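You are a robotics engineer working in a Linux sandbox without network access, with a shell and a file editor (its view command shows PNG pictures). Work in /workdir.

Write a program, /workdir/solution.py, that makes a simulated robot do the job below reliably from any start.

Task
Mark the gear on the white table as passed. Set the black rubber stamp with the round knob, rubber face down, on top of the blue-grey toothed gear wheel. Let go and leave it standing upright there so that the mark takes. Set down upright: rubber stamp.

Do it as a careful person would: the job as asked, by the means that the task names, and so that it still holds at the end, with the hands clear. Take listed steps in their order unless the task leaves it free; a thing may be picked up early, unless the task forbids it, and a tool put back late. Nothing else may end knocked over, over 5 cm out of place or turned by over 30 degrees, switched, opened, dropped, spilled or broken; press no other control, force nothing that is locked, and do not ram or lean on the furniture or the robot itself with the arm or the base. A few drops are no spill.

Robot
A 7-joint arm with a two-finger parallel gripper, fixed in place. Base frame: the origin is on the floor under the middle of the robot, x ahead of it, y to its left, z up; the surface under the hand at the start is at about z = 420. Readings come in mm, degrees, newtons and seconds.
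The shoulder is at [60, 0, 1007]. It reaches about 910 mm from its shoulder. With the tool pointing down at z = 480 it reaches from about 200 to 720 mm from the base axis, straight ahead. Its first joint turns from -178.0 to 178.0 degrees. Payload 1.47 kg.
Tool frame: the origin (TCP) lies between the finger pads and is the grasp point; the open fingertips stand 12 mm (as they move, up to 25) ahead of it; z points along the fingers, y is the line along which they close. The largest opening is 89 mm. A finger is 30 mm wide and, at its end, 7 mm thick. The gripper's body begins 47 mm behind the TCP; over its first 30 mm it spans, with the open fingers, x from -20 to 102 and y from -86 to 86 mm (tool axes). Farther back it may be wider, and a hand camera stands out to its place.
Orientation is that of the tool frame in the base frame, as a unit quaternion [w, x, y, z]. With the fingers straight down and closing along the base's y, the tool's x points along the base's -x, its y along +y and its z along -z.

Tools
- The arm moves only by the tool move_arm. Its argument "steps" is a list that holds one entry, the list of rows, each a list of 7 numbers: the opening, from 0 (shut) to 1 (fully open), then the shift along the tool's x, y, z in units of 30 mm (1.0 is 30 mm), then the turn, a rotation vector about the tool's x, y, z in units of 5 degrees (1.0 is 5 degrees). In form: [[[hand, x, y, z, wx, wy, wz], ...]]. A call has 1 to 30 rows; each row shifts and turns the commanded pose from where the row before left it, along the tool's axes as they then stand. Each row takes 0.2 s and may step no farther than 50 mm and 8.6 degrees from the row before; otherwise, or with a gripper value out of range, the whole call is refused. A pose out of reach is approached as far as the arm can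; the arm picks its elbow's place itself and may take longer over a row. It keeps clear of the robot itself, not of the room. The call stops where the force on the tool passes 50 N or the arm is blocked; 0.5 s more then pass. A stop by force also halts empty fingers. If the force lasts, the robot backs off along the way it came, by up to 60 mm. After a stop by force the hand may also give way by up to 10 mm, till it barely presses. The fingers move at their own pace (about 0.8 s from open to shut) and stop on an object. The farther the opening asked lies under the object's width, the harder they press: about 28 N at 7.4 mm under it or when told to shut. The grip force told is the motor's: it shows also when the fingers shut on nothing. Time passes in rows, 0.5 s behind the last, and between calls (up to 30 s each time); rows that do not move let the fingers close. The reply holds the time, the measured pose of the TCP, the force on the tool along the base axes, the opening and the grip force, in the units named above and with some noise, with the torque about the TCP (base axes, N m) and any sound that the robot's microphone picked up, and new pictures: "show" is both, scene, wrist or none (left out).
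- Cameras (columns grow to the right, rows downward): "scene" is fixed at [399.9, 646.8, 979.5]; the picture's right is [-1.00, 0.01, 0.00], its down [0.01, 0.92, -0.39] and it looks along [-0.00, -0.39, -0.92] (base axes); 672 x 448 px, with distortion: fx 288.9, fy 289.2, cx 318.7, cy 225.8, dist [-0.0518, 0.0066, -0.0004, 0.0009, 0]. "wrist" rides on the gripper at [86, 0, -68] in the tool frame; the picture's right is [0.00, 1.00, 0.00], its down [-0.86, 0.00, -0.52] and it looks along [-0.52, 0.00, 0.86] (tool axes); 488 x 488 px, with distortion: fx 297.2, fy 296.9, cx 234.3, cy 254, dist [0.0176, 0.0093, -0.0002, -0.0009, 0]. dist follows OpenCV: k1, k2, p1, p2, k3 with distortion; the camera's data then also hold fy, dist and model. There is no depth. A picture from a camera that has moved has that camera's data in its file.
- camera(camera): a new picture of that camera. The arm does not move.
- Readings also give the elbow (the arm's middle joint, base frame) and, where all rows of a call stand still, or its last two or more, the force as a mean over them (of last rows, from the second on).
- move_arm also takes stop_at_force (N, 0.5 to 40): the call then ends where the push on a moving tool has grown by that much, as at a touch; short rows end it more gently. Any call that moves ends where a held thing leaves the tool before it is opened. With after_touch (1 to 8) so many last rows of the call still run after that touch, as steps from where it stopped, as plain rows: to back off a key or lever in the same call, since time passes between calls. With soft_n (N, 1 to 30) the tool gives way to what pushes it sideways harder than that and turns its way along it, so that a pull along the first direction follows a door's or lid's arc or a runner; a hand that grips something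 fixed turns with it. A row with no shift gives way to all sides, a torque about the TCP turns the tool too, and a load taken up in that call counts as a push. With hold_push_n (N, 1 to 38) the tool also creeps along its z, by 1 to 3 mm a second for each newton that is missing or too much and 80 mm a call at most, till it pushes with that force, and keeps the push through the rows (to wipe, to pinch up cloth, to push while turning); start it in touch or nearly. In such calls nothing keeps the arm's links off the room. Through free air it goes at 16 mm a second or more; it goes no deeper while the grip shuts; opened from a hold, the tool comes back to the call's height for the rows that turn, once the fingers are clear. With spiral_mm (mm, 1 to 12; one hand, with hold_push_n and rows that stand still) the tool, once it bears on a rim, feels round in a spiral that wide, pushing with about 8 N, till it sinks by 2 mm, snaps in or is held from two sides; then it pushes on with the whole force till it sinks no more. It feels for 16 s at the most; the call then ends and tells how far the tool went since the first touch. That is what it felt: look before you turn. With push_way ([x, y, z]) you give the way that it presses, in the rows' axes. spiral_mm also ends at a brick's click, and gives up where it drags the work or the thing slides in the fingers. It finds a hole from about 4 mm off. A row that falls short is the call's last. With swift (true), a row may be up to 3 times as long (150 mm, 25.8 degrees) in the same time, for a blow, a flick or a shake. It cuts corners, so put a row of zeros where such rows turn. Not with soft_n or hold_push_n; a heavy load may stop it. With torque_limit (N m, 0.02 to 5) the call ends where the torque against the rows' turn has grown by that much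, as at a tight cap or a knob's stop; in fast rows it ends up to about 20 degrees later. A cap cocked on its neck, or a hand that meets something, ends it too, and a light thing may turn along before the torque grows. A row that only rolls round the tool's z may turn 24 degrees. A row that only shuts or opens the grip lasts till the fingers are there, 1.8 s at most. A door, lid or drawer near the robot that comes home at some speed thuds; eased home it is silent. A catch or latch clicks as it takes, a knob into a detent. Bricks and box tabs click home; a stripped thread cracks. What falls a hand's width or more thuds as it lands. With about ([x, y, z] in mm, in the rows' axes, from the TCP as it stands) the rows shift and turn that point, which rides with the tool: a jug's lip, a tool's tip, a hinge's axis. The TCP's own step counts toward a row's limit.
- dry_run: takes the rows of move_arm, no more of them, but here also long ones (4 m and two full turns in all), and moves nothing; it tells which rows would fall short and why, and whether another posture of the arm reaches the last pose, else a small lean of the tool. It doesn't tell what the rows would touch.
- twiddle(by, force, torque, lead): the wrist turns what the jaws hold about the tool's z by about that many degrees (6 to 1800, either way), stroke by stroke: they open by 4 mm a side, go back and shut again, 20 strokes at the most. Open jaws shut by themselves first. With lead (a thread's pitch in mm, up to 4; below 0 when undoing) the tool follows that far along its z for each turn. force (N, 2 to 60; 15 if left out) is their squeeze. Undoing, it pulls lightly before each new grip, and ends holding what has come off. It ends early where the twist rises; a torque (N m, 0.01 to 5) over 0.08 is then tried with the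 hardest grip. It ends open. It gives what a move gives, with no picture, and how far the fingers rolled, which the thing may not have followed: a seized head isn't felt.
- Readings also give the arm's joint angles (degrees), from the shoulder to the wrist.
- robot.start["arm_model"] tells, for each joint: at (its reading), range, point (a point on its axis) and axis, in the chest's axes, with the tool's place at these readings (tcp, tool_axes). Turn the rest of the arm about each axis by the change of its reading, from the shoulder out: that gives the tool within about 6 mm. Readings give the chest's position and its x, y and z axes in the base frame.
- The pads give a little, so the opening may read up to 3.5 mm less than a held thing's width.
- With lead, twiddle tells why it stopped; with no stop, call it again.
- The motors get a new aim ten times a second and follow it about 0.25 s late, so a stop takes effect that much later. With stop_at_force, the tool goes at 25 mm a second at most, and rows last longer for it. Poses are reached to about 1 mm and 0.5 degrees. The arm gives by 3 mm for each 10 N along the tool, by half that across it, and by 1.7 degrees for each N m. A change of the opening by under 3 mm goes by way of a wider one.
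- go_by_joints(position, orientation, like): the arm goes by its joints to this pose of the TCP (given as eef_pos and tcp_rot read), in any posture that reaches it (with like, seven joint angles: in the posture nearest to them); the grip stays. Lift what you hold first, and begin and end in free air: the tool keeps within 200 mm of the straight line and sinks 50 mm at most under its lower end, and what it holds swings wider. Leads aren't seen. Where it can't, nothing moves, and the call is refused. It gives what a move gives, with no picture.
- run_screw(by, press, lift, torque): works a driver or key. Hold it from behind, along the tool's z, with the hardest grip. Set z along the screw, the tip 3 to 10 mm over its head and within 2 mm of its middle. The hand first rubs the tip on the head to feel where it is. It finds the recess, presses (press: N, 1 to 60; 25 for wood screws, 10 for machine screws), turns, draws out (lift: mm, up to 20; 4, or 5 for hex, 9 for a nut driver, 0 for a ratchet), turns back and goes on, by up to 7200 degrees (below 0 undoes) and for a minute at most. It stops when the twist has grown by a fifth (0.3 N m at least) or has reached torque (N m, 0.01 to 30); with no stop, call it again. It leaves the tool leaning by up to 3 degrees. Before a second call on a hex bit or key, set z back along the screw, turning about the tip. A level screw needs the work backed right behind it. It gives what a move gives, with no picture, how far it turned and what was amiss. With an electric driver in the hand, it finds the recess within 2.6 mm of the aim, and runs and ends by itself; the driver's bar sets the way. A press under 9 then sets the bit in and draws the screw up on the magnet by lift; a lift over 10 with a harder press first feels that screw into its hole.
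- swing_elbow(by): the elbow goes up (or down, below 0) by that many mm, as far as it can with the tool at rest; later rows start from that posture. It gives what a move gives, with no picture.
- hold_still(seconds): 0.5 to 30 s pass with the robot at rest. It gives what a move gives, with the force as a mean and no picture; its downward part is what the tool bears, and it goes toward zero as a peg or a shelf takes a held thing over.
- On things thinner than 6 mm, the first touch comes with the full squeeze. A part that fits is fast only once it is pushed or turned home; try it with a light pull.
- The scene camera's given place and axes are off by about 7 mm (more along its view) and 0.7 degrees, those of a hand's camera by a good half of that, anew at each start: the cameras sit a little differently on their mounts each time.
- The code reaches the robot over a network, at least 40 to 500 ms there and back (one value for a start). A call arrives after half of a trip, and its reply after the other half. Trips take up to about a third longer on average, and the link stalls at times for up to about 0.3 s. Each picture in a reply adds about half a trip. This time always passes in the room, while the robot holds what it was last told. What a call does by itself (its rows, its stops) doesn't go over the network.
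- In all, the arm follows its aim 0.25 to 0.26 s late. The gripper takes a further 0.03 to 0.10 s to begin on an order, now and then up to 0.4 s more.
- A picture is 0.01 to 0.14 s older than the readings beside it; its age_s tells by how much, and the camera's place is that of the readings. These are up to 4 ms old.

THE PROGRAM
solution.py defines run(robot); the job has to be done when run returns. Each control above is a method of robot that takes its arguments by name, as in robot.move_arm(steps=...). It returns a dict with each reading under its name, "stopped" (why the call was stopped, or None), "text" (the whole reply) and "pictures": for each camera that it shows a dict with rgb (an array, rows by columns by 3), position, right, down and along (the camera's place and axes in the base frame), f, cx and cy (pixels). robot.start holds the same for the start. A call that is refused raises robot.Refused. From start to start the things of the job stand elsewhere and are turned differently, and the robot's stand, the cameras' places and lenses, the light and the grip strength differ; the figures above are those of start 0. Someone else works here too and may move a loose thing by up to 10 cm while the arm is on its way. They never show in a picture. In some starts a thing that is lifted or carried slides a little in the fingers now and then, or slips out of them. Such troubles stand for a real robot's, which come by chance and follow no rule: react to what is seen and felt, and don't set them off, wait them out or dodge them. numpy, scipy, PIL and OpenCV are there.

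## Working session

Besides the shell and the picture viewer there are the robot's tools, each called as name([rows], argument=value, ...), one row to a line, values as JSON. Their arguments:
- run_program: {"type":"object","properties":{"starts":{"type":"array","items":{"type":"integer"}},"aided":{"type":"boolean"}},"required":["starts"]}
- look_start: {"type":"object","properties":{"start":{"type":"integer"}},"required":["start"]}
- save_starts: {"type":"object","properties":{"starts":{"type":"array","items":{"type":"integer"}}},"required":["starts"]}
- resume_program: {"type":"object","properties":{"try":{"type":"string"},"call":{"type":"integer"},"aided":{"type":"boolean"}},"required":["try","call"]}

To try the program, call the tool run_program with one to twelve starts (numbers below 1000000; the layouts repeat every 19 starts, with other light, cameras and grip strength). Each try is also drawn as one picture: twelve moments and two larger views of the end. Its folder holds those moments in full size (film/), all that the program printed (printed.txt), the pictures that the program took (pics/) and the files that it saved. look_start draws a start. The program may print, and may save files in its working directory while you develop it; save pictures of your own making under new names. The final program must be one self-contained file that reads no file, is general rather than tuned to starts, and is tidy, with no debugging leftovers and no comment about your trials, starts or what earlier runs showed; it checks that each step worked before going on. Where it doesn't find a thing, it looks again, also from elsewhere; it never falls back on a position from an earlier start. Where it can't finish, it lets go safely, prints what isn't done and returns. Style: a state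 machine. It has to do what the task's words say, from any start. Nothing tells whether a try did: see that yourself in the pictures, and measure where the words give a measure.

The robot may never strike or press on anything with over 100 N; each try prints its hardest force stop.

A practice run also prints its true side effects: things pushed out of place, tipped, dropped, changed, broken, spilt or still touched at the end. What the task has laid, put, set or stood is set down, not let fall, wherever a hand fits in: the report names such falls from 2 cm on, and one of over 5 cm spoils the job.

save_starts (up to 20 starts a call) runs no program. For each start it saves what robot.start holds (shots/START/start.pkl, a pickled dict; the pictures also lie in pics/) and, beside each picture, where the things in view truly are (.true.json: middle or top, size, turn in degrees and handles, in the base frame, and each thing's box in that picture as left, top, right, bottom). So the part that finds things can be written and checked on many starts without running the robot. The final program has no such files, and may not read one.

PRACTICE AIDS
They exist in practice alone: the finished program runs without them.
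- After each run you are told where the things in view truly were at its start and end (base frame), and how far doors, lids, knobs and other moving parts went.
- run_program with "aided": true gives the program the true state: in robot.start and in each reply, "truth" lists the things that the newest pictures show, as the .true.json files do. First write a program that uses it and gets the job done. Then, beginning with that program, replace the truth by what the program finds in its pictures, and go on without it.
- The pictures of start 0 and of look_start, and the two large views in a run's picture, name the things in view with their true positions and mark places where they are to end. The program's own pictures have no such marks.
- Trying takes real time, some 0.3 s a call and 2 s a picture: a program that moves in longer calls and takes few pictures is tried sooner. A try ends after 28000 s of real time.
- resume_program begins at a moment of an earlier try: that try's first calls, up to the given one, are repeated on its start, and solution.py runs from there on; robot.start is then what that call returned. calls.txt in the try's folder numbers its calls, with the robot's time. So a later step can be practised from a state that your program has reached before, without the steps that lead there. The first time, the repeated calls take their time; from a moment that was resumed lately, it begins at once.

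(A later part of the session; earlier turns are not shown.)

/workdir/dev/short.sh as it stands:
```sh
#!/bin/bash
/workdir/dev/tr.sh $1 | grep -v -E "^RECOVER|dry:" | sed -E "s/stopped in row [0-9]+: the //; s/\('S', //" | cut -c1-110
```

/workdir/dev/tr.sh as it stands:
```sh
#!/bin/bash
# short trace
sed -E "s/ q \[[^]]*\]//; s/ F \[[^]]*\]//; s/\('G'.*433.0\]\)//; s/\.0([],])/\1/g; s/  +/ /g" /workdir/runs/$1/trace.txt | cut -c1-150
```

resume_program(try="012_start63", call=22, aided=true)

```text
start 63: the program ran to its end; ended at 1539 s after 829 calls; force stops 0; side effects: stamp tipped; picture: runs/017_start63/film.png
truly, at the start (base frame, mm): rubber stamp middle [427.0, 71.0, 459.0], turned -129.0 degrees; drive gear middle [481.0, 484.0, 433.0], turned 79.0 degrees
truly, at the end (base frame, mm): rubber stamp middle [428.0, 422.0, 436.0], turned 52.0 degrees; drive gear middle [484.0, 486.0, 433.0], turned 78.0 degrees
LIFT: the stamp has slipped out of the fingers
LIFT: the stamp has slipped out of the fingers
SET_ASIDE: the stamp has slipped out of the fingers
LIFT: the stamp has slipped out of the fingers
DESCEND: stopped in row 6: the force on the tool changed by as much as was asked; the commanded pose now lies on the row's line, as far along as the tool got
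DESCEND: stopped in row 6: the force on the tool changed by as much as was asked; the commanded pose now lies on the row's line, as far along as the tool got
DESCEND: stopped in row 6: the force on the tool changed by as much as was asked; the commanded pose now lies on the row's line, as far along as the tool got
DESCEND: stopped in row 6: the force on the tool changed by as much as was asked; the commanded pose now lies on the row's line, as far along as the tool got
LIFT: the stamp has slipped out of the fingers
Not done: the stamp could not be seen to stand upright on the gear.
```

resume_program(try="012_start53", call=23, aided=true)

```text
start 53: the program ran to its end; ended at 610 s after 265 calls; force stops 0; side effects: none; picture: runs/018_start53/film.png
truly, at the start (base frame, mm): rubber stamp middle [491.0, 278.0, 459.0], turned -155.0 degrees; drive gear middle [219.0, 578.0, 433.0], turned -80.0 degrees; ink pad middle [545.0, 375.0, 428.0], turned 45.0 degrees
truly, at the end (base frame, mm): rubber stamp middle [219.0, 577.0, 485.0], turned -131.0 degrees; drive gear middle [219.0, 578.0, 433.0], turned -80.0 degrees
TIP_UP: the grip does not loosen as it should
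CARRY: the stamp has slipped out of the fingers
Done: the stamp stands upright on the gear.
```

resume_program(try="012_start61", call=21, aided=true)

```text
start 61: the program ran to its end; ended at 485 s after 217 calls; force stops 0; side effects: none; picture: runs/019_start61/film.png
truly, at the start (base frame, mm): rubber stamp middle [455.0, 292.0, 459.0], turned 28.0 degrees; drive gear middle [400.0, 486.0, 433.0], turned 18.0 degrees
truly, at the end (base frame, mm): rubber stamp middle [400.0, 488.0, 485.0], turned 145.0 degrees; drive gear middle [400.0, 486.0, 433.0], turned 18.0 degrees
DESCEND: stopped in row 6: the arm was blocked (arm near the robot's body); the commanded pose is now the measured one
DESCEND: stopped in row 6: the arm was blocked (arm near the robot's body); the commanded pose is now the measured one
Done: the stamp stands upright on the gear.
```

```bash
cd /workdir && for r in 017_start63 018_start53 019_start61; do echo == $r; dev/short.sh $r | grep -E -B3 -A14 "^TIP|^SET_AS" | grep -v "^--"; done
```

```text
== 017_start63
 find_stamp [410.2 385.6 436. ] yaw -27 tilt 89.9 h0.93 m0.03 b1.37 0.1s 
GRIP
 60.2 3 n [400 367 448] w 31.6 27.6 [410, 386, 436], -28, 89) 
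TIP_UP
 61.4 3 n [400 368 448] w 31.6 1.5 [410, 386, 436], -28, 89) 
 62.2 1 n [400 368 448] w 31.6 1.8 [410, 386, 436], -28, 89) 
 68.1 24 n [421 410 491] w 30.5 0.0 [414, 396, 436], -28, 89) 
 69.5 3 n [421 410 491] w 51.9 0.0 [414, 396, 436], -28, 89) 
 71.4 6 n [422 409 600] w 51.9 0.1 [414, 396, 436], -28, 89) 
 73.0 3 n [422 410 600] w 88.2 0.0 [414, 396, 436], -28, 89) 
INSPECT_STAMP
 74.2 3 n [422 410 600] w 88.2 0.0 [414, 396, 436], -28, 89) 
 75.0 1 w [422 410 600] w 88.2 0.1 [414, 396, 436], -28, 89) 
 find_stamp [413.4 396.3 437.6] yaw -28 tilt 92.2 h0.95 m0.04 b1.18 1.3s 
DESCEND
 77.6 3 n [404 378 560] w 88.2 0.0 [414, 396, 436], -28, 89) 
 79.2 3 n [404 378 560] w 51.3 0.1 [414, 396, 436], -28, 89) 
 82.0 6 n [403 378 504] w 51.3 0.0 [414, 396, 436], -28, 89) 
 88.3 3 n [403 379 448] w 31.6 27.9 [413, 397, 436], -29, 89) 
LIFT
 89.7 4 n [404 378 493] w 31.6 27.5 [414, 396, 481], -29, 89) 
SET_ASIDE
 90.7 2 n [416 401 493] w 31.6 28.3 [426, 419, 481], -28, 89) 
 96.5 26 n [417 400 448] w 31.6 27.8 [426, 417, 446], -28, 115) force on the tool changed by as much 
 97.6 3 n [417 400 448] w 31.6 27.9 [426, 417, 446], -28, 115) force on the tool changed by as much a 
 99.0 3 n [417 400 448] w 52.1 0.0 [414, 414, 436], -27, 89) 
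 101.2 8 n [416 400 600] w 52.1 0.0 [414, 414, 436], -27, 89) 
 102.8 3 n [416 400 600] w 88.7 0.1 [414, 414, 436], -27, 89) 
INSPECT_GEAR
 104.0 3 n [480 481 602] w 88.7 0.2 [414, 414, 436], -27, 89) 
 104.7 1 w [480 481 602] w 88.7 0.1 [414, 414, 436], -27, 89) 
 find_gear [479.6 483. 433.4] yaw -0 tilt 0.0 h0.89 m0.00 b1.44 0.1s 
INSPECT_STAMP
 106.2 3 n [418 399 600] w 88.7 0.1 [414, 414, 436], -27, 89) 
 107.0 1 w [418 399 600] w 88.7 0.1 [414, 414, 436], -27, 89) 
 find_stamp [411.7 412. 432.6] yaw -27 tilt 90.7 h0.80 m0.02 b1.20 4.8s 
 125.1 3 n [404 395 447] w 31.6 28.0 [414, 414, 436], -27, 89) 
LIFT
 126.7 4 n [404 396 492] w 31.6 27.7 [414, 415, 480], -27, 89) 
SET_ASIDE
 127.6 1 n [415 400 492] w 31.6 28.1 [425, 419, 481], -27, 89) 
 133.2 25 n [416 399 447] w 31.6 28.0 [425, 416, 446], -27, 115) force on the tool changed by as much 
 134.4 3 n [416 399 447] w 31.6 28.3 [425, 416, 446], -27, 115) force on the tool changed by as much a 
 135.9 3 n [416 399 447] w 52.1 0.0 [422, 410, 436], -35, 89) 
 138.2 8 n [416 398 601] w 52.1 0.0 [422, 410, 436], -35, 89) 
 139.7 3 n [416 398 601] w 88.7 0.0 [422, 410, 436], -35, 89) 
INSPECT_GEAR
 141.1 4 n [480 484 600] w 88.7 0.0 [422, 410, 436], -35, 89) 
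 141.9 1 w [479 484 600] w 88.7 0.1 [422, 410, 436], -35, 89) 
 find_gear [479.5 483. 433.7] yaw -0 tilt 0.0 h0.94 m0.00 b1.43 0.1s 
INSPECT_STAMP
 143.4 3 n [419 399 600] w 88.7 0.0 [422, 410, 436], -35, 89) 
 144.2 1 w [419 399 600] w 88.7 0.1 [422, 410, 436], -35, 89) 
 find_stamp [421.1 409. 436.1] yaw -35 tilt 92.6 h0.88 m0.04 b1.18 1.2s 
 167.3 3 n [409 393 448] w 31.7 27.9 [422, 410, 436], -36, 89) 
LIFT
 168.8 4 n [409 392 495] w 31.7 27.6 [422, 410, 483], -36, 89) 
SET_ASIDE
 169.7 1 n [414 402 495] w 31.7 27.7 [426, 419, 483], -36, 89) 
 175.8 27 n [414 402 448] w 31.7 29.2 [425, 418, 446], -36, 115) force on the tool changed by as much 
 176.8 3 n [414 402 448] w 31.7 27.5 [425, 418, 446], -36, 115) force on the tool changed by as much a 
 178.4 3 n [414 402 448] w 51.8 0.1 [424, 418, 446], -36, 114) 
 180.6 8 n [413 401 600] w 51.8 0.1 [424, 418, 446], -36, 114) 
 182.2 3 n [413 402 600] w 88.8 0.1 [424, 418, 446], -36, 114) 
INSPECT_GEAR
 183.5 3 n [479 484 601] w 88.8 0.1 [424, 418, 446], -36, 114) 
 184.3 1 w [478 482 601] w 88.8 0.0 [424, 418, 446], -36, 114) 
 find_gear [479.8 483. 433.3] yaw -0 tilt 0.0 h1.00 m0.00 b1.47 0.1s 
INSPECT_STAMP
 185.6 3 n [415 402 599] w 88.8 0.0 [424, 418, 446], -36, 114) 
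 186.4 1 w [415 402 599] w 88.8 0.1 [424, 418, 446], -36, 114) 
 find_stamp [423.3 417.7 445.8] yaw -36 tilt 113.9 h0.95 m0.01 b1.23 3.9s 
 237.3 3 n [407 399 450] w 31.6 28.2 [424, 413, 436], -51, 89) 
LIFT
 238.9 4 n [406 398 494] w 31.6 27.7 [423, 412, 479], -51, 89) 
SET_ASIDE
 239.8 1 n [410 404 493] w 31.6 28.0 [427, 418, 479], -50, 89) 
 245.1 26 n [410 404 450] w 31.6 28.0 [425, 417, 446], -50, 115) force on the tool changed by as much 
 246.2 4 n [410 405 450] w 31.6 28.1 [425, 417, 446], -50, 115) force on the tool changed by as much a 
 247.8 3 n [410 406 450] w 51.9 0.1 [424, 408, 436], -50, 89) 
 250.0 8 n [411 404 600] w 51.9 0.2 [424, 408, 436], -50, 89) 
 251.6 3 n [412 404 599] w 88.9 0.0 [424, 408, 436], -50, 89) 
INSPECT_GEAR
 252.8 3 n [477 483 601] w 88.9 0.1 [424, 408, 436], -50, 89) 
 253.6 1 w [477 483 601] w 88.9 0.1 [424, 408, 436], -50, 89) 
 find_gear [479.6 482.9 433.1] yaw 0 tilt 0.0 h0.89 m0.00 b1.44 0.1s 
INSPECT_STAMP
 255.0 3 n [411 403 600] w 88.9 0.1 [424, 408, 436], -50, 89) 
 255.8 1 w [411 404 600] w 88.9 0.1 [424, 408, 436], -50, 89) 
 find_stamp [422.9 407.9 436.6] yaw -50 tilt 93.3 h0.91 m0.04 b1.19 1.1s 
 274.7 3 n [407 394 449] w 31.4 27.4 [424, 408, 436], -50, 89) 
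LIFT
 276.1 4 n [410 392 495] w 31.4 27.9 [426, 407, 481], -50, 89) 
SET_ASIDE
 276.9 1 n [409 406 495] w 31.4 27.8 [425, 420, 481], -49, 89) 
 282.7 27 n [408 406 449] w 31.4 28.1 [423, 419, 446], -49, 114) force on the tool changed by as much 
 283.8 4 n [408 406 449] w 31.4 28.1 [423, 419, 446], -49, 115) force on the tool changed by as much a 
 285.4 3 n [408 407 449] w 51.9 0.0 [424, 418, 446], -48, 114) 
 287.6 8 n [407 407 599] w 51.9 0.0 [424, 418, 446], -48, 114) 
 289.2 3 n [408 407 599] w 88.6 0.1 [424, 418, 446], -48, 114) 
INSPECT_GEAR
 290.4 3 n [480 481 602] w 88.6 0.0 [424, 418, 446], -48, 114) 
 291.4 1 w [480 481 602] w 88.6 0.0 [424, 418, 446], -48, 114) 
 find_gear [479.8 483.1 433.2] yaw -0 tilt 0.0 h1.00 m0.00 b1.45 0.1s 
INSPECT_STAMP
 292.8 3 n [408 408 599] w 88.6 0.0 [424, 418, 446], -48, 114) 
 293.6 1 w [408 408 599] w 88.6 0.2 [424, 418, 446], -48, 114) 
 find_stamp [422.9 418.1 445.5] yaw -48 tilt 113.9 h0.93 m0.00 b1.25 4.0s 
 315.3 3 n [409 406 450] w 31.4 27.3 [424, 418, 446], -48, 114) 
LIFT
 316.7 4 n [409 405 494] w 31.4 26.5 [423, 417, 489], -48, 114) 
SET_ASIDE
 317.6 1 n [412 407 494] w 31.4 27.7 [426, 419, 490], -48, 114) 
 323.2 27 n [412 407 450] w 31.4 27.8 [426, 419, 446], -48, 115) force on the tool changed by as much 
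 324.4 5 n [412 407 450] w 31.4 27.8 [426, 420, 446], -48, 115) force on the tool changed by as much a 
 326.0 3 n [412 407 450] w 51.9 0.1 [426, 419, 446], -48, 115) 
 328.3 8 n [411 408 601] w 51.9 0.0 [426, 419, 446], -48, 115) 
 329.9 3 n [411 408 601] w 88.9 0.1 [426, 419, 446], -48, 115) 
INSPECT_GEAR
 331.1 3 n [480 484 602] w 88.9 0.1 [426, 419, 446], -48, 115) 
 331.9 1 w [480 484 602] w 88.9 0.1 [426, 419, 446], -48, 115) 
 find_gear [479.7 482.9 433.3] yaw -0 tilt 0.0 h0.94 m0.05 b1.44 0.1s 
INSPECT_STAMP
 333.6 3 n [409 407 600] w 88.9 0.1 [426, 419, 446], -48, 115) 
 334.4 1 w [410 407 600] w 88.9 0.1 [426, 419, 446], -48, 115) 
 find_stamp [425. 419.2 446.3] yaw -48 tilt 114.9 h0.97 m0.00 b1.24 0.1s 
 351.8 3 n [410 406 451] w 31.6 27.9 [426, 420, 446], -48, 115) 
LIFT
 353.3 4 n [411 406 495] w 31.6 27.7 [427, 419, 490], -48, 115) 
SET_ASIDE
 354.2 1 n [410 404 494] w 31.6 28.4 [426, 417, 489], -48, 115) 
 359.5 26 n [410 406 451] w 31.6 27.5 [426, 419, 446], -48, 115) force on the tool changed by as much 
 360.6 5 n [410 406 451] w 31.6 28.0 [426, 419, 446], -48, 115) force on the tool changed by as much a 
 362.0 3 n [410 406 451] w 51.8 0.0 [426, 419, 446], -48, 115) 
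 364.2 8 n [409 405 599] w 51.8 0.1 [426, 419, 446], -48, 115) 
 365.8 3 n [409 405 599] w 88.8 0.0 [426, 419, 446], -48, 115) 
INSPECT_GEAR
 367.2 4 n [479 484 601] w 88.8 0.1 [426, 419, 446], -48, 115) 
 367.9 1 w [480 484 601] w 88.8 0.1 [426, 419, 446], -48, 115) 
 find_gear [480.1 483.1 433.1] yaw -0 tilt 0.0 h0.95 m0.05 b1.45 0.1s 
INSPECT_STAMP
 369.3 3 n [412 407 602] w 88.8 0.1 [426, 419, 446], -48, 115) 
 370.1 1 w [412 408 602] w 88.8 0.0 [426, 419, 446], -48, 115) 
 find_stamp [425.4 419.4 446.4] yaw -48 tilt 115.0 h0.96 m0.00 b1.25 0.1s 
 386.8 3 n [410 406 450] w 31.7 28.2 [426, 419, 446], -48, 115) 
LIFT
 388.2 4 n [411 407 495] w 31.1 28.0 [426, 420, 491], -47, 113) 
SET_ASIDE
 389.1 1 n [410 406 494] w 31.1 27.6 [426, 419, 491], -47, 113) 
 394.9 27 n [410 405 449] w 31.1 28.2 [426, 418, 446], -47, 115) force on the tool changed by as much 
 396.0 4 n [410 405 449] w 31.1 27.3 [426, 418, 446], -47, 115) force on the tool changed by as much a 
 397.6 3 n [410 405 449] w 51.8 0.1 [427, 417, 446], -45, 115) 
 399.8 8 n [410 405 600] w 51.8 0.1 [427, 417, 446], -45, 115) 
 401.4 3 n [410 405 600] w 88.4 0.1 [427, 417, 446], -45, 115) 
INSPECT_GEAR
 402.6 3 n [482 484 599] w 88.4 0.0 [427, 417, 446], -45, 115) 
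 403.4 1 w [481 483 599] w 88.4 0.1 [427, 417, 446], -45, 115) 
 find_gear [479.7 483. 433.1] yaw 0 tilt 0.0 h1.00 m0.00 b1.46 0.1s 
INSPECT_STAMP
 405.4 3 n [410 407 600] w 88.4 0.1 [427, 417, 446], -45, 115) 
 407.0 1 w [410 406 600] w 88.4 0.1 [427, 417, 446], -45, 115) 
 find_stamp [426.2 417. 446.5] yaw -47 tilt 113.8 h0.73 m0.06 b1.26 3.5s 
 426.9 3 n [411 406 450] w 30.6 27.7 [426, 417, 446], -46, 115) 
LIFT
 428.2 4 n [411 405 495] w 30.6 27.7 [427, 416, 491], -46, 114) 
SET_ASIDE
 429.1 1 n [410 406 495] w 30.6 27.7 [426, 418, 490], -46, 114) 
 434.9 27 n [410 407 450] w 30.6 27.6 [426, 419, 446], -46, 115) force on the tool changed by as much 
 436.1 4 n [410 407 450] w 30.6 27.5 [426, 419, 446], -46, 115) force on the tool changed by as much a 
 437.6 3 n [410 407 450] w 52.5 0.1 [425, 418, 446], -47, 115) 
 439.8 8 n [410 407 600] w 52.5 0.1 [425, 418, 446], -47, 115) 
 441.4 3 n [411 407 600] w 88.9 0.1 [425, 418, 446], -47, 115) 
INSPECT_GEAR
 442.7 3 n [480 483 603] w 88.9 0.1 [425, 418, 446], -47, 115) 
 443.5 1 w [480 482 603] w 88.9 0.0 [425, 418, 446], -47, 115) 
 find_gear [479.6 483.1 433.4] yaw 0 tilt 0.0 h1.00 m0.00 b1.46 0.1s 
INSPECT_STAMP
 444.9 3 n [410 408 597] w 88.9 0.1 [425, 418, 446], -47, 115) 
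 445.6 1 w [410 409 597] w 88.9 0.1 [425, 418, 446], -47, 115) 
 find_stamp [424.6 418.4 445.5] yaw -47 tilt 114.5 h0.89 m0.01 b1.24 0.1s 
 462.8 3 n [410 407 449] w 30.9 28.1 [425, 418, 446], -47, 115) 
LIFT
 464.2 4 n [410 408 492] w 30.9 27.8 [425, 419, 489], -47, 115) 
SET_ASIDE
 465.1 1 n [412 408 492] w 30.9 27.7 [427, 419, 489], -47, 115) 
 470.6 25 n [412 408 449] w 30.9 27.7 [427, 419, 446], -47, 115) force on the tool changed by as much 
 471.8 4 n [412 408 449] w 30.9 28.7 [427, 419, 446], -47, 115) force on the tool changed by as much a 
 473.3 3 n [412 407 448] w 52.3 0.1 [427, 418, 446], -48, 115) 
 475.5 8 n [412 408 601] w 52.3 0.1 [427, 418, 446], -48, 115) 
 477.1 3 n [412 408 601] w 88.8 0.0 [427, 418, 446], -48, 115) 
INSPECT_GEAR
 478.3 3 n [478 483 601] w 88.8 0.0 [427, 418, 446], -48, 115) 
 479.1 1 w [477 482 600] w 88.8 0.1 [427, 418, 446], -48, 115) 
 find_gear [480. 483.1 433.4] yaw -0 tilt 0.0 h1.00 m0.00 b1.46 0.1s 
INSPECT_STAMP
 480.6 3 n [411 407 600] w 88.8 0.1 [427, 418, 446], -48, 115) 
 481.4 1 w [412 407 600] w 88.8 0.0 [427, 418, 446], -48, 115) 
 find_stamp [425.6 418. 445.5] yaw -48 tilt 114.5 h0.92 m0.02 b1.23 0.1s 
 498.6 3 n [410 406 449] w 31.0 27.7 [427, 418, 446], -48, 115) 
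LIFT
 499.9 4 n [410 406 493] w 31.0 27.5 [426, 418, 490], -48, 115) 
SET_ASIDE
 500.8 1 n [411 408 493] w 31.0 28.2 [428, 419, 490], -48, 115) 
 506.4 26 n [410 407 448] w 31.0 27.8 [427, 419, 446], -48, 115) force on the tool changed by as much 
 507.6 3 n [410 407 448] w 31.0 28.2 [427, 419, 446], -48, 115) force on the tool changed by as much a 
 509.1 3 n [410 407 448] w 52.3 0.0 [426, 419, 446], -48, 115) 
 511.5 8 n [408 408 600] w 52.3 0.1 [426, 419, 446], -48, 115) 
 513.1 3 n [408 408 600] w 88.9 0.0 [426, 419, 446], -48, 115) 
INSPECT_GEAR
 514.3 3 n [481 482 602] w 88.9 0.1 [426, 419, 446], -48, 115) 
 515.1 1 w [481 482 602] w 88.9 0.1 [426, 419, 446], -48, 115) 
 find_gear [479.7 483.3 433.2] yaw -0 tilt 0.0 h1.00 m0.00 b1.45 0.1s 
INSPECT_STAMP
 516.4 3 n [410 409 601] w 88.9 0.0 [426, 419, 446], -48, 115) 
 517.2 1 w [410 409 601] w 88.9 0.0 [426, 419, 446], -48, 115) 
 find_stamp [425.4 418.7 445.8] yaw -48 tilt 114.9 h0.93 m0.02 b1.22 0.1s 
 534.4 3 n [410 408 450] w 30.6 28.0 [426, 419, 446], -48, 115) 
LIFT
 535.8 4 n [410 408 495] w 30.6 28.2 [426, 419, 491], -48, 115) 
SET_ASIDE
 536.6 1 n [410 407 495] w 30.6 27.7 [426, 418, 491], -48, 115) 
 542.5 27 n [411 407 450] w 30.6 28.3 [427, 418, 446], -48, 115) force on the tool changed by as much 
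 543.5 4 n [410 407 450] w 30.6 27.8 [427, 418, 446], -48, 115) force on the tool changed by as much a 
 544.9 3 n [410 407 450] w 52.2 0.1 [426, 418, 446], -49, 115) 
 547.2 8 n [409 407 600] w 52.2 0.0 [426, 418, 446], -49, 115) 
 548.8 3 n [409 407 600] w 89.0 0.1 [426, 418, 446], -49, 115) 
INSPECT_GEAR
 550.2 3 n [480 483 600] w 89.0 0.1 [426, 418, 446], -49, 115) 
 551.0 1 w [480 483 600] w 89.0 0.0 [426, 418, 446], -49, 115) 
 find_gear [479.4 483.1 433.3] yaw 0 tilt 0.0 h0.99 m0.01 b1.45 0.1s 
INSPECT_STAMP
 552.5 3 n [408 405 601] w 89.0 0.0 [426, 418, 446], -49, 115) 
 553.3 1 w [408 405 600] w 89.0 0.1 [426, 418, 446], -49, 115) 
 find_stamp [425.6 418.2 445.6] yaw -49 tilt 114.5 h0.93 m0.02 b1.27 0.1s 
 569.8 3 n [411 407 448] w 30.9 27.9 [427, 418, 446], -48, 115) 
LIFT
 571.2 4 n [411 406 494] w 30.9 27.9 [426, 418, 491], -48, 115) 
SET_ASIDE
 572.1 1 n [410 408 494] w 30.9 27.6 [426, 419, 491], -48, 115) 
 577.7 26 n [410 409 448] w 30.9 28.0 [426, 420, 446], -48, 116) force on the tool changed by as much 
 578.7 3 n [411 408 449] w 30.9 27.6 [426, 420, 446], -48, 115) force on the tool changed by as much a 
 580.3 3 n [411 408 449] w 52.4 0.0 [426, 419, 446], -48, 115) 
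 582.7 8 n [411 407 598] w 52.4 0.1 [426, 419, 446], -48, 115) 
 584.3 3 n [411 407 598] w 88.9 0.0 [426, 419, 446], -48, 115) 
INSPECT_GEAR
 585.5 3 n [480 483 602] w 88.9 0.0 [426, 419, 446], -48, 115) 
 586.2 1 w [480 483 602] w 88.9 0.1 [426, 419, 446], -48, 115) 
 find_gear [479.6 483. 433.2] yaw -0 tilt 0.0 h0.98 m0.02 b1.46 0.1s 
INSPECT_STAMP
 587.6 3 n [411 410 600] w 88.9 0.1 [426, 419, 446], -48, 115) 
 588.4 1 w [411 410 599] w 88.9 0.0 [426, 419, 446], -48, 115) 
 find_stamp [425.5 419.1 445.5] yaw -48 tilt 114.9 h0.93 m0.02 b1.24 0.1s 
 606.1 3 n [410 409 449] w 30.9 27.8 [426, 420, 446], -49, 115) 
LIFT
 607.5 4 n [410 408 495] w 30.9 27.2 [426, 419, 492], -49, 115) 
SET_ASIDE
 608.4 1 n [410 408 495] w 30.9 28.3 [426, 418, 492], -49, 115) 
 614.1 27 n [410 409 449] w 30.9 27.7 [426, 419, 446], -49, 115) force on the tool changed by as much 
 615.2 4 n [410 409 449] w 30.9 27.9 [426, 419, 446], -49, 115) force on the tool changed by as much a 
 616.6 3 n [410 407 449] w 52.5 0.0 [426, 419, 446], -49, 115) 
 619.0 8 n [409 409 600] w 52.5 0.0 [426, 419, 446], -49, 115) 
 620.5 3 n [409 409 600] w 88.8 0.1 [426, 419, 446], -49, 115) 
INSPECT_GEAR
 621.7 3 n [479 483 601] w 88.8 0.1 [426, 419, 446], -49, 115) 
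< truncated lines 266-758 >
...308.5 1 n [464 357 450] w 31.7 3.4 [458, 377, 436], -163, 89) 
 309.8 3 n [464 357 450] w 31.7 3.3 [458, 377, 436], -163, 89) 
 310.7 1 n [464 357 450] w 31.7 3.3 [458, 377, 436], -163, 89) 
 312.1 3 n [464 357 450] w 31.7 3.3 [458, 377, 436], -163, 89) 
 313.0 1 n [464 357 450] w 31.7 3.5 [458, 377, 436], -163, 89) 
 314.4 3 n [464 357 450] w 31.7 2.1 [458, 377, 436], -163, 89) 
 315.3 1 n [464 357 450] w 31.7 2.6 [458, 377, 436], -163, 89) 
 find_stamp [454.9 392. 435.6] yaw 17 tilt 88.7 h0.83 m0.11 b1.15 5.6s 
GRIP
 350.7 3 n [460 372 448] w 31.7 23.4 [454, 392, 436], -163, 89) 
TIP_UP
 352.0 3 n [460 372 448] w 31.7 0.6 [454, 392, 436], -163, 89) 
 352.9 1 n [460 372 448] w 31.7 1.5 [454, 392, 436], -163, 89) 
 358.4 24 n [446 418 490] w 31.7 1.4 [443, 428, 459], -163, 36) 
 360.2 3 n [446 417 490] w 52.3 0.0 [449, 408, 436], -163, 89) 
 362.2 6 n [446 416 600] w 52.3 0.1 [449, 408, 436], -163, 89) 
 363.9 3 n [446 416 600] w 89.0 0.0 [449, 408, 436], -163, 89) 
INSPECT_STAMP
 366.5 9 n [446 418 601] w 89.0 0.1 [449, 408, 436], -163, 89) 
 367.4 1 w [446 418 601] w 89.0 0.0 [449, 408, 436], -163, 89) 
 find_stamp [448.6 403.8 429.9] yaw -163 tilt 88.8 h0.88 m0.02 b1.30 1.1s 
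DESCEND
 371.4 9 n [455 385 553] w 89.0 0.0 [449, 408, 436], -163, 89) 
 373.1 3 n [455 384 553] w 52.0 0.0 [449, 408, 436], -163, 89) 
 376.0 6 n [456 383 498] w 52.0 0.1 [449, 408, 436], -163, 89) 
 find_stamp [448.9 408.2 435.4] yaw 17 tilt 88.1 h0.85 m0.11 b1.07 5.5s 
GRIP
 389.3 3 n [454 388 450] w 31.5 22.4 [448, 408, 436], -164, 89) 
TIP_UP
 390.7 3 n [454 387 450] w 31.5 1.7 [448, 408, 436], -164, 89) 
 391.6 1 n [454 387 450] w 31.5 1.7 [448, 408, 436], -164, 89) 
 397.2 24 n [440 435 491] w 31.5 1.3 [437, 446, 459], -164, 39) 
 398.8 3 n [440 435 491] w 52.5 0.0 [442, 428, 436], -164, 89) 
 400.7 6 n [440 435 599] w 52.5 0.0 [442, 428, 436], -164, 89) 
 402.4 3 n [440 436 599] w 89.0 0.0 [442, 428, 436], -164, 89) 
INSPECT_STAMP
 404.9 9 n [441 434 601] w 89.0 0.1 [442, 428, 436], -164, 89) 
 405.9 1 w [440 434 601] w 89.0 0.1 [442, 428, 436], -164, 89) 
 find_stamp [443.2 427.2 437.2] yaw 14 tilt 91.5 h0.88 m0.09 b1.29 4.6s 
DESCEND
 413.3 8 n [448 407 559] w 89.0 0.1 [442, 428, 436], -164, 89) 
 415.0 3 n [448 407 559] w 52.2 0.0 [442, 428, 436], -164, 89) 
 418.0 6 n [449 407 504] w 52.2 0.0 [442, 428, 436], -164, 89) 
 find_stamp [441.9 428.6 435.3] yaw 15 tilt 88.0 h0.84 m0.14 b1.05 5.7s 
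GRIP
 430.6 3 n [452 411 453] w 32.1 22.3 [445, 431, 436], -159, 89) 
TIP_UP
 432.3 3 n [452 411 453] w 32.1 1.9 [445, 431, 436], -159, 89) 
 433.2 1 n [452 411 453] w 32.1 1.4 [444, 431, 436], -159, 89) 
 434.7 3 n [452 411 453] w 32.1 1.3 [444, 431, 436], -159, 89) 
 435.6 1 n [452 411 453] w 32.1 1.4 [444, 431, 436], -159, 89) 
 436.9 3 n [452 411 453] w 32.1 1.4 [444, 431, 436], -159, 89) 
 437.9 1 n [452 411 453] w 32.1 1.4 [444, 431, 436], -159, 89) 
 439.2 3 n [452 411 453] w 32.1 1.2 [444, 431, 436], -159, 89) 
 440.1 1 n [452 411 453] w 32.1 0.9 [444, 431, 436], -159, 89) 
 441.6 3 n [452 411 453] w 32.1 3.9 [444, 431, 436], -159, 89) 
 442.8 1 n [452 411 453] w 32.1 3.4 [444, 431, 436], -159, 89) 
 444.1 3 n [452 411 453] w 32.1 3.8 [444, 431, 436], -159, 89) 
 445.1 1 n [452 411 453] w 32.1 3.8 [444, 431, 436], -159, 89) 
 446.4 3 n [452 411 453] w 32.1 3.3 [444, 431, 436], -159, 89) 
 447.3 1 n [452 411 453] w 32.1 3.5 [444, 431, 436], -159, 89) 
 find_stamp [444.1 432.8 431.1] yaw -160 tilt 74.9 h0.77 m0.08 b0.59 5.4s 
GRIP
 484.3 3 n [455 415 453] w 31.7 23.2 [447, 433, 436], -157, 89) 
TIP_UP
 486.1 3 n [456 414 453] w 31.7 1.2 [447, 434, 436], -156, 89) 
 487.0 1 n [456 414 453] w 31.7 1.2 [447, 434, 436], -156, 89) 
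 488.3 3 n [456 414 453] w 31.7 1.0 [447, 434, 436], -156, 89) 
 489.2 1 n [456 414 453] w 31.7 1.4 [447, 434, 436], -156, 89) 
 490.6 3 n [456 414 453] w 31.7 1.5 [447, 434, 436], -156, 89) 
 491.5 1 n [456 414 453] w 31.7 1.8 [447, 434, 436], -156, 89) 
 497.0 24 n [435 457 491] w 31.7 1.0 [430, 470, 457], -158, 45) 
 498.8 3 n [435 457 491] w 52.5 0.0 [435, 458, 436], -158, 89) 
 500.8 6 n [436 458 602] w 52.5 0.2 [435, 458, 436], -158, 89) 
 502.6 3 n [436 458 602] w 88.9 0.0 [435, 458, 436], -158, 89) 
INSPECT_STAMP
 505.1 9 n [435 456 601] w 88.9 0.1 [435, 458, 436], -158, 89) 
 506.0 1 w [435 456 600] w 88.9 0.0 [435, 458, 436], -158, 89) 
 find_stamp [435.5 455.4 433.9] yaw -158 tilt 90.7 h0.94 m0.01 b1.29 1.2s 
 find_stamp [434.3 458.6 435.7] yaw 22 tilt 89.0 h0.87 m0.13 b1.22 5.2s 
GRIP
 533.8 3 n [442 440 448] w 31.5 22.9 [435, 458, 436], -157, 89) 
TIP_UP
 535.1 3 n [442 440 448] w 31.5 1.2 [435, 458, 436], -157, 89) 
 536.1 1 n [442 440 448] w 31.5 1.6 [435, 458, 436], -157, 89) 
 541.6 24 n [425 485 493] w 31.5 3.4 [424, 487, 461], -157, 18) 
 543.9 3 n [425 485 493] w 51.6 0.0 [419, 499, 459], -157, 0) 
 545.9 6 n [425 485 598] w 51.6 0.1 [419, 499, 459], -157, 0) 
 547.8 3 n [426 485 598] w 88.4 0.0 [419, 499, 459], -157, 0) 
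INSPECT_STAMP
 550.3 9 n [425 484 600] w 88.4 0.1 [419, 499, 459], -157, 0) 
 551.3 1 w [424 484 600] w 88.4 0.0 [419, 499, 459], -157, 0) 
 find_stamp [419.4 498.1 458.5] yaw 23 tilt 0.5 h1.00 m0.00 b1.42 0.4s 
DESCEND
 553.1 1 n [419 500 592] w 88.4 0.0 [419, 499, 459], -157, 0) 
 556.1 6 n [419 497 536] w 88.4 0.0 [419, 499, 459], -157, 0) 
 557.0 1 w [419 497 536] w 88.4 0.1 [419, 499, 459], -157, 0) 
== 019_start61
 find_stamp [266.5 340.4 442.5] yaw 49 tilt 107.9 h0.66 m0.04 b0.40 4.7s 
GRIP
 59.2 3 n [252 328 450] w 31.6 27.3 [265, 342, 443], -131, 108) 
TIP_UP
 60.5 3 n [252 328 450] w 31.6 2.3 [265, 342, 443], -131, 108) 
 61.3 1 n [252 328 450] w 31.6 2.3 [265, 342, 443], -131, 108) 
 67.2 26 n [284 368 496] w 31.6 2.4 [294, 379, 467], 49, 52) 
 68.8 3 n [284 368 496] w 52.2 0.1 [257, 337, 443], -131, 108) 
 70.7 6 n [283 369 602] w 52.2 0.0 [257, 337, 443], -131, 108) 
 72.3 3 n [284 369 602] w 89.0 0.0 [257, 337, 443], -131, 108) 
INSPECT_STAMP
 73.2 1 n [282 366 599] w 89.0 0.0 [257, 337, 443], -131, 108) 
 74.0 1 w [283 366 600] w 89.0 0.0 [257, 337, 443], -131, 108) 
 find_stamp [256. 338. 442.4] yaw -129 tilt 107.9 h0.98 m0.00 b0.40 1.7s 
DESCEND
 77.2 3 n [243 322 559] w 89.0 0.1 [257, 337, 443], -131, 108) 
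 78.9 3 n [243 323 559] w 52.1 0.1 [257, 337, 443], -131, 108) 
 81.7 6 n [242 323 503] w 52.1 0.2 [257, 337, 443], -131, 108) 
 find_stamp [257.9 336.1 443.3] yaw 49 tilt 107.3 h0.68 m0.06 b0.39 4.9s 
GRIP
 93.0 3 n [243 323 450] w 31.8 27.5 [256, 337, 443], -132, 108) 
TIP_UP
 94.3 3 n [243 323 450] w 31.8 1.5 [256, 337, 443], -132, 108) 
 95.2 1 n [243 323 450] w 31.8 1.1 [256, 337, 443], -132, 108) 
 96.4 3 n [243 323 450] w 31.8 1.8 [256, 337, 443], -132, 108) 
 97.3 1 n [243 323 450] w 31.8 1.6 [256, 337, 443], -132, 108) 
 103.1 26 n [276 362 495] w 31.8 1.7 [287, 374, 467], 48, 53) 
 104.6 3 n [276 362 495] w 52.1 0.1 [249, 332, 443], -132, 108) 
 106.6 6 n [275 361 601] w 52.1 0.0 [249, 332, 443], -132, 108) 
 108.2 3 n [275 361 601] w 88.8 0.0 [249, 332, 443], -132, 108) 
INSPECT_STAMP
 109.1 1 n [276 362 600] w 88.8 0.0 [249, 332, 443], -132, 108) 
 110.0 1 w [276 362 600] w 88.8 0.0 [249, 332, 443], -132, 108) 
 find_stamp [248.5 333. 442.6] yaw -131 tilt 107.9 h0.99 m0.00 b0.41 1.5s 
DESCEND
 113.0 3 n [235 317 556] w 88.8 0.1 [249, 332, 443], -132, 108) 
 find_stamp [250.1 331. 442.9] yaw 47 tilt 107.9 h0.70 m0.04 b0.41 5.3s 
GRIP
 129.6 3 n [236 318 449] w 31.7 28.3 [249, 332, 443], -132, 108) 
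TIP_UP
 130.9 3 n [236 318 449] w 31.7 2.0 [249, 332, 443], -132, 108) 
 131.8 1 n [236 318 449] w 31.7 1.7 [249, 332, 443], -132, 108) 
 137.6 26 n [268 356 495] w 31.7 2.1 [279, 368, 467], 48, 53) 
 139.1 3 n [268 356 495] w 51.9 0.1 [242, 327, 443], -132, 108) 
 140.9 6 n [269 354 601] w 51.9 0.1 [242, 327, 443], -132, 108) 
 142.6 3 n [269 355 602] w 88.8 0.0 [242, 327, 443], -132, 108) 
INSPECT_STAMP
 143.4 1 n [267 356 600] w 88.8 0.1 [242, 327, 443], -132, 108) 
 144.3 1 w [267 356 600] w 88.8 0.0 [242, 327, 443], -132, 108) 
 find_stamp [241.2 328.1 442.7] yaw -131 tilt 107.9 h0.98 m0.01 b0.40 1.7s 
DESCEND
 147.4 3 n [227 314 557] w 88.8 0.1 [242, 327, 443], -132, 108) 
 149.1 3 n [227 314 557] w 52.1 0.0 [242, 327, 443], -132, 108) 
 152.1 6 n [229 315 513] w 52.1 0.1 [242, 327, 443], -132, 108) arm was blocked (arm near the robot's 
 find_stamp [241.9 327.3 442.7] yaw -131 tilt 107.8 h0.71 m0.02 b1.61 5.0s 
GRIP
 190.7 3 n [228 312 448] w 32.4 27.8 [241, 332, 443], -127, 108) 
TIP_UP
 191.9 3 n [228 312 448] w 32.4 2.6 [241, 332, 443], -125, 108) 
 192.8 1 n [228 312 448] w 32.4 1.5 [241, 332, 443], -125, 108) 
 198.6 26 n [262 350 495] w 31.9 1.7 [275, 368, 468], 103, 60) 
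 200.3 3 n [262 350 495] w 51.7 0.1 [263, 380, 436], 156, 89) 
 202.1 6 n [263 349 600] w 52.1 0.1 [263, 380, 436], 156, 89) 
 203.8 3 n [263 349 600] w 89.1 0.1 [263, 380, 436], 156, 89) 
INSPECT_STAMP
 205.2 4 n [262 351 600] w 89.1 0.0 [263, 380, 436], 156, 89) 
 206.1 1 w [262 351 600] w 89.1 0.0 [263, 380, 436], 156, 89) 
 find_stamp [259.1 377.2 426.1] yaw -24 tilt 86.6 h0.84 m0.00 b1.26 1.2s 
DESCEND
 208.8 2 n [252 358 549] w 89.1 0.0 [263, 380, 436], 156, 89) 
 210.4 3 n [252 359 549] w 52.1 0.1 [263, 380, 436], 156, 89) 
 213.2 6 n [250 358 494] w 51.5 0.0 [263, 380, 436], 156, 89) 
 find_stamp [262.7 379.7 435.3] yaw -24 tilt 88.2 h0.85 m0.11 b1.02 5.0s 
GRIP
 231.8 3 n [255 361 449] w 31.4 28.1 [263, 380, 436], 156, 89) 
TIP_UP
 233.0 3 n [254 361 449] w 31.4 10.0 [263, 380, 436], 156, 89) 
 234.1 1 n [254 361 449] w 31.4 1.4 [263, 380, 436], 156, 89) held thing left the tool; the commande 
 235.4 3 n [254 361 449] w 31.4 1.8 [263, 380, 436], 156, 89) 
 236.2 1 n [254 361 449] w 31.4 1.9 [263, 380, 436], 156, 89) 
 241.7 24 n [274 406 491] w 30.5 0.0 [259, 372, 436], 156, 89) 
 243.3 3 n [274 406 491] w 51.3 0.1 [259, 372, 436], 156, 89) 
 245.2 6 n [274 406 600] w 51.3 0.1 [259, 372, 436], 156, 89) 
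 246.8 3 n [274 406 600] w 88.4 0.2 [259, 372, 436], 156, 89) 
INSPECT_STAMP
 247.9 2 n [274 405 600] w 88.4 0.1 [259, 372, 436], 156, 89) 
 248.8 1 w [274 405 600] w 88.4 0.1 [259, 372, 436], 156, 89) 
 find_stamp [258.8 372.9 431.8] yaw 156 tilt 67.8 h0.83 m0.10 b0.62 4.5s 
DESCEND
 254.5 2 n [250 354 561] w 88.4 0.0 [259, 372, 436], 156, 89) 
 find_stamp [259.3 371.6 435.1] yaw -24 tilt 88.2 h0.84 m0.14 b1.02 5.1s 
GRIP
 274.9 3 n [250 352 449] w 31.4 27.7 [259, 372, 436], 156, 89) 
TIP_UP
 276.7 3 n [250 352 449] w 33.5 0.0 [259, 372, 436], 156, 89) 
 277.5 1 n [250 352 449] w 31.2 2.0 [259, 372, 436], 156, 89) 
 283.0 24 n [269 396 491] w 31.2 1.8 [274, 408, 459], 156, 39) 
 284.6 3 n [269 396 491] w 51.9 0.1 [268, 393, 436], 156, 89) 
 286.6 6 n [269 397 599] w 51.9 0.0 [268, 393, 436], 156, 89) 
 288.3 3 n [270 397 599] w 88.7 0.0 [268, 393, 436], 156, 89) 
INSPECT_STAMP
 289.4 2 n [270 397 601] w 88.7 0.1 [268, 393, 436], 156, 89) 
 290.2 1 w [270 397 601] w 88.7 0.1 [268, 393, 436], 156, 89) 
 find_stamp [267.1 394. 436. ] yaw -24 tilt 89.6 h0.81 m0.16 b1.26 4.8s 
DESCEND
 296.2 2 n [255 375 558] w 88.7 0.1 [268, 393, 436], 156, 89) 
 297.9 3 n [256 375 558] w 52.0 0.0 [268, 393, 436], 156, 89) 
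 300.7 6 n [261 375 503] w 52.0 0.0 [268, 393, 436], 156, 89) 
 find_stamp [267.3 393.4 430.7] yaw -24 tilt 75.2 h0.78 m0.08 b0.62 4.3s 
GRIP
 315.4 3 n [259 375 449] w 31.6 27.9 [267, 393, 436], 155, 89) 
TIP_UP
 316.7 3 n [259 375 449] w 31.6 1.1 [267, 393, 436], 155, 89) 
 317.6 1 n [259 375 449] w 31.6 1.4 [267, 393, 436], 155, 89) 
 318.8 3 n [259 375 449] w 31.6 1.3 [267, 393, 436], 155, 89) 
 319.7 1 n [259 375 449] w 31.6 1.3 [267, 393, 436], 155, 89) 
 320.9 3 n [259 375 449] w 31.6 1.0 [267, 393, 436], 155, 89) 
 321.8 1 n [259 375 449] w 31.6 1.5 [267, 393, 436], 155, 89) 
 327.2 24 n [277 417 491] w 31.6 0.9 [282, 426, 459], 155, 35) 
 328.7 3 n [277 417 491] w 52.5 0.0 [273, 407, 436], 155, 89) 
 330.5 6 n [278 415 599] w 52.5 0.0 [273, 407, 436], 155, 89) 
 332.2 3 n [278 416 599] w 89.0 0.1 [273, 407, 436], 155, 89) 
INSPECT_STAMP
 333.2 2 n [277 417 601] w 89.0 0.2 [273, 407, 436], 155, 89) 
 334.1 1 w [277 417 601] w 89.0 0.1 [273, 407, 436], 155, 89) 
 find_stamp [272.6 408.4 436.1] yaw -25 tilt 89.3 h0.82 m0.16 b1.23 4.3s 
 find_stamp [272.7 407. 430.6] yaw -25 tilt 75.4 h0.80 m0.07 b0.61 4.2s 
GRIP
 359.0 3 n [264 390 447] w 31.7 27.4 [273, 407, 436], 155, 89) 
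TIP_UP
 360.3 3 n [264 390 446] w 31.7 2.1 [273, 407, 436], 155, 89) 
 361.1 1 n [264 390 446] w 31.7 2.7 [273, 407, 436], 155, 89) 
 366.6 24 n [284 432 489] w 31.7 1.6 [288, 441, 459], 155, 35) 
 368.2 3 n [284 432 489] w 51.8 0.1 [277, 418, 436], 155, 89) 
 370.1 6 n [284 431 599] w 51.8 0.1 [277, 418, 436], 155, 89) 
 371.7 3 n [284 432 599] w 88.9 0.1 [277, 418, 436], 155, 89) 
INSPECT_STAMP
 372.8 2 n [283 431 600] w 88.9 0.0 [277, 418, 436], 155, 89) 
 373.6 1 w [283 431 600] w 88.9 0.1 [277, 418, 436], 155, 89) 
 find_stamp [276.9 419. 435.6] yaw -25 tilt 89.2 h0.81 m0.17 b1.24 4.5s 
DESCEND
 379.6 2 n [268 400 558] w 88.9 0.0 [277, 418, 436], 155, 89) 
 381.2 3 n [268 400 558] w 52.0 0.1 [277, 418, 436], 155, 89) 
 384.1 6 n [268 399 504] w 52.0 0.2 [277, 418, 436], 155, 89) 
 find_stamp [277.7 418.7 431. ] yaw 155 tilt 74.9 h0.78 m0.09 b0.64 4.5s 
GRIP
 399.0 3 n [266 399 448] w 31.6 28.4 [277, 419, 436], 153, 89) 
TIP_UP
 400.2 3 n [266 399 448] w 31.6 1.6 [277, 419, 436], 153, 89) 
 401.1 1 n [266 399 448] w 31.6 1.9 [277, 419, 436], 153, 89) 
 406.5 24 n [288 444 489] w 31.6 2.3 [294, 455, 458], 153, 39) 
 408.2 3 n [288 444 489] w 51.8 0.1 [285, 438, 436], 153, 89) 
 410.2 6 n [287 444 600] w 51.8 0.0 [285, 438, 436], 153, 89) 
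 411.8 3 n [287 444 600] w 88.9 0.1 [285, 438, 436], 153, 89) 
INSPECT_STAMP
 412.9 2 n [289 446 600] w 88.9 0.1 [285, 438, 436], 153, 89) 
 413.7 1 w [288 446 600] w 88.9 0.1 [285, 438, 436], 153, 89) 
 find_stamp [284.6 438.4 435.8] yaw -27 tilt 89.0 h0.82 m0.16 b1.24 4.6s 
DESCEND
 419.8 2 n [276 419 559] w 88.9 0.1 [285, 438, 436], 153, 89) 
 421.4 3 n [276 420 559] w 52.1 0.0 [285, 438, 436], 153, 89) 
 424.3 6 n [275 420 502] w 52.1 0.0 [285, 438, 436], 153, 89) 
 find_stamp [285.1 437.7 435.6] yaw -27 tilt 88.9 h0.83 m0.15 b1.19 4.2s 
GRIP
 439.3 3 n [274 419 450] w 31.5 28.0 [284, 438, 436], 152, 89) 
TIP_UP
 440.6 3 n [274 419 450] w 31.5 1.8 [284, 438, 436], 152, 89) 
 441.4 1 n [274 419 450] w 31.5 1.6 [284, 438, 436], 152, 89) 
 446.9 24 n [296 461 494] w 31.5 1.5 [300, 467, 461], 151, 22) 
 448.6 3 n [296 462 493] w 52.4 0.2 [307, 481, 459], 151, 0) 
 450.6 6 n [296 462 600] w 52.4 0.1 [307, 481, 459], 151, 0) 
 452.2 3 n [296 462 600] w 88.6 0.1 [307, 481, 459], 151, 0) 
INSPECT_STAMP
 453.1 1 n [297 462 600] w 88.6 0.1 [307, 481, 459], 151, 0) 
 453.9 1 w [297 462 600] w 88.6 0.1 [307, 481, 459], 151, 0) 
 find_stamp [306.7 481.4 459.7] yaw -29 tilt 0.4 h0.95 m0.00 b1.28 0.4s 
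DESCEND
 455.4 1 n [307 480 593] w 88.6 0.0 [307, 481, 459], 151, 0) 
 458.3 6 n [306 482 537] w 88.6 0.0 [307, 481, 459], 151, 0) 
 459.2 1 w [307 482 537] w 88.6 0.1 [307, 481, 459], 151, 0) 
```

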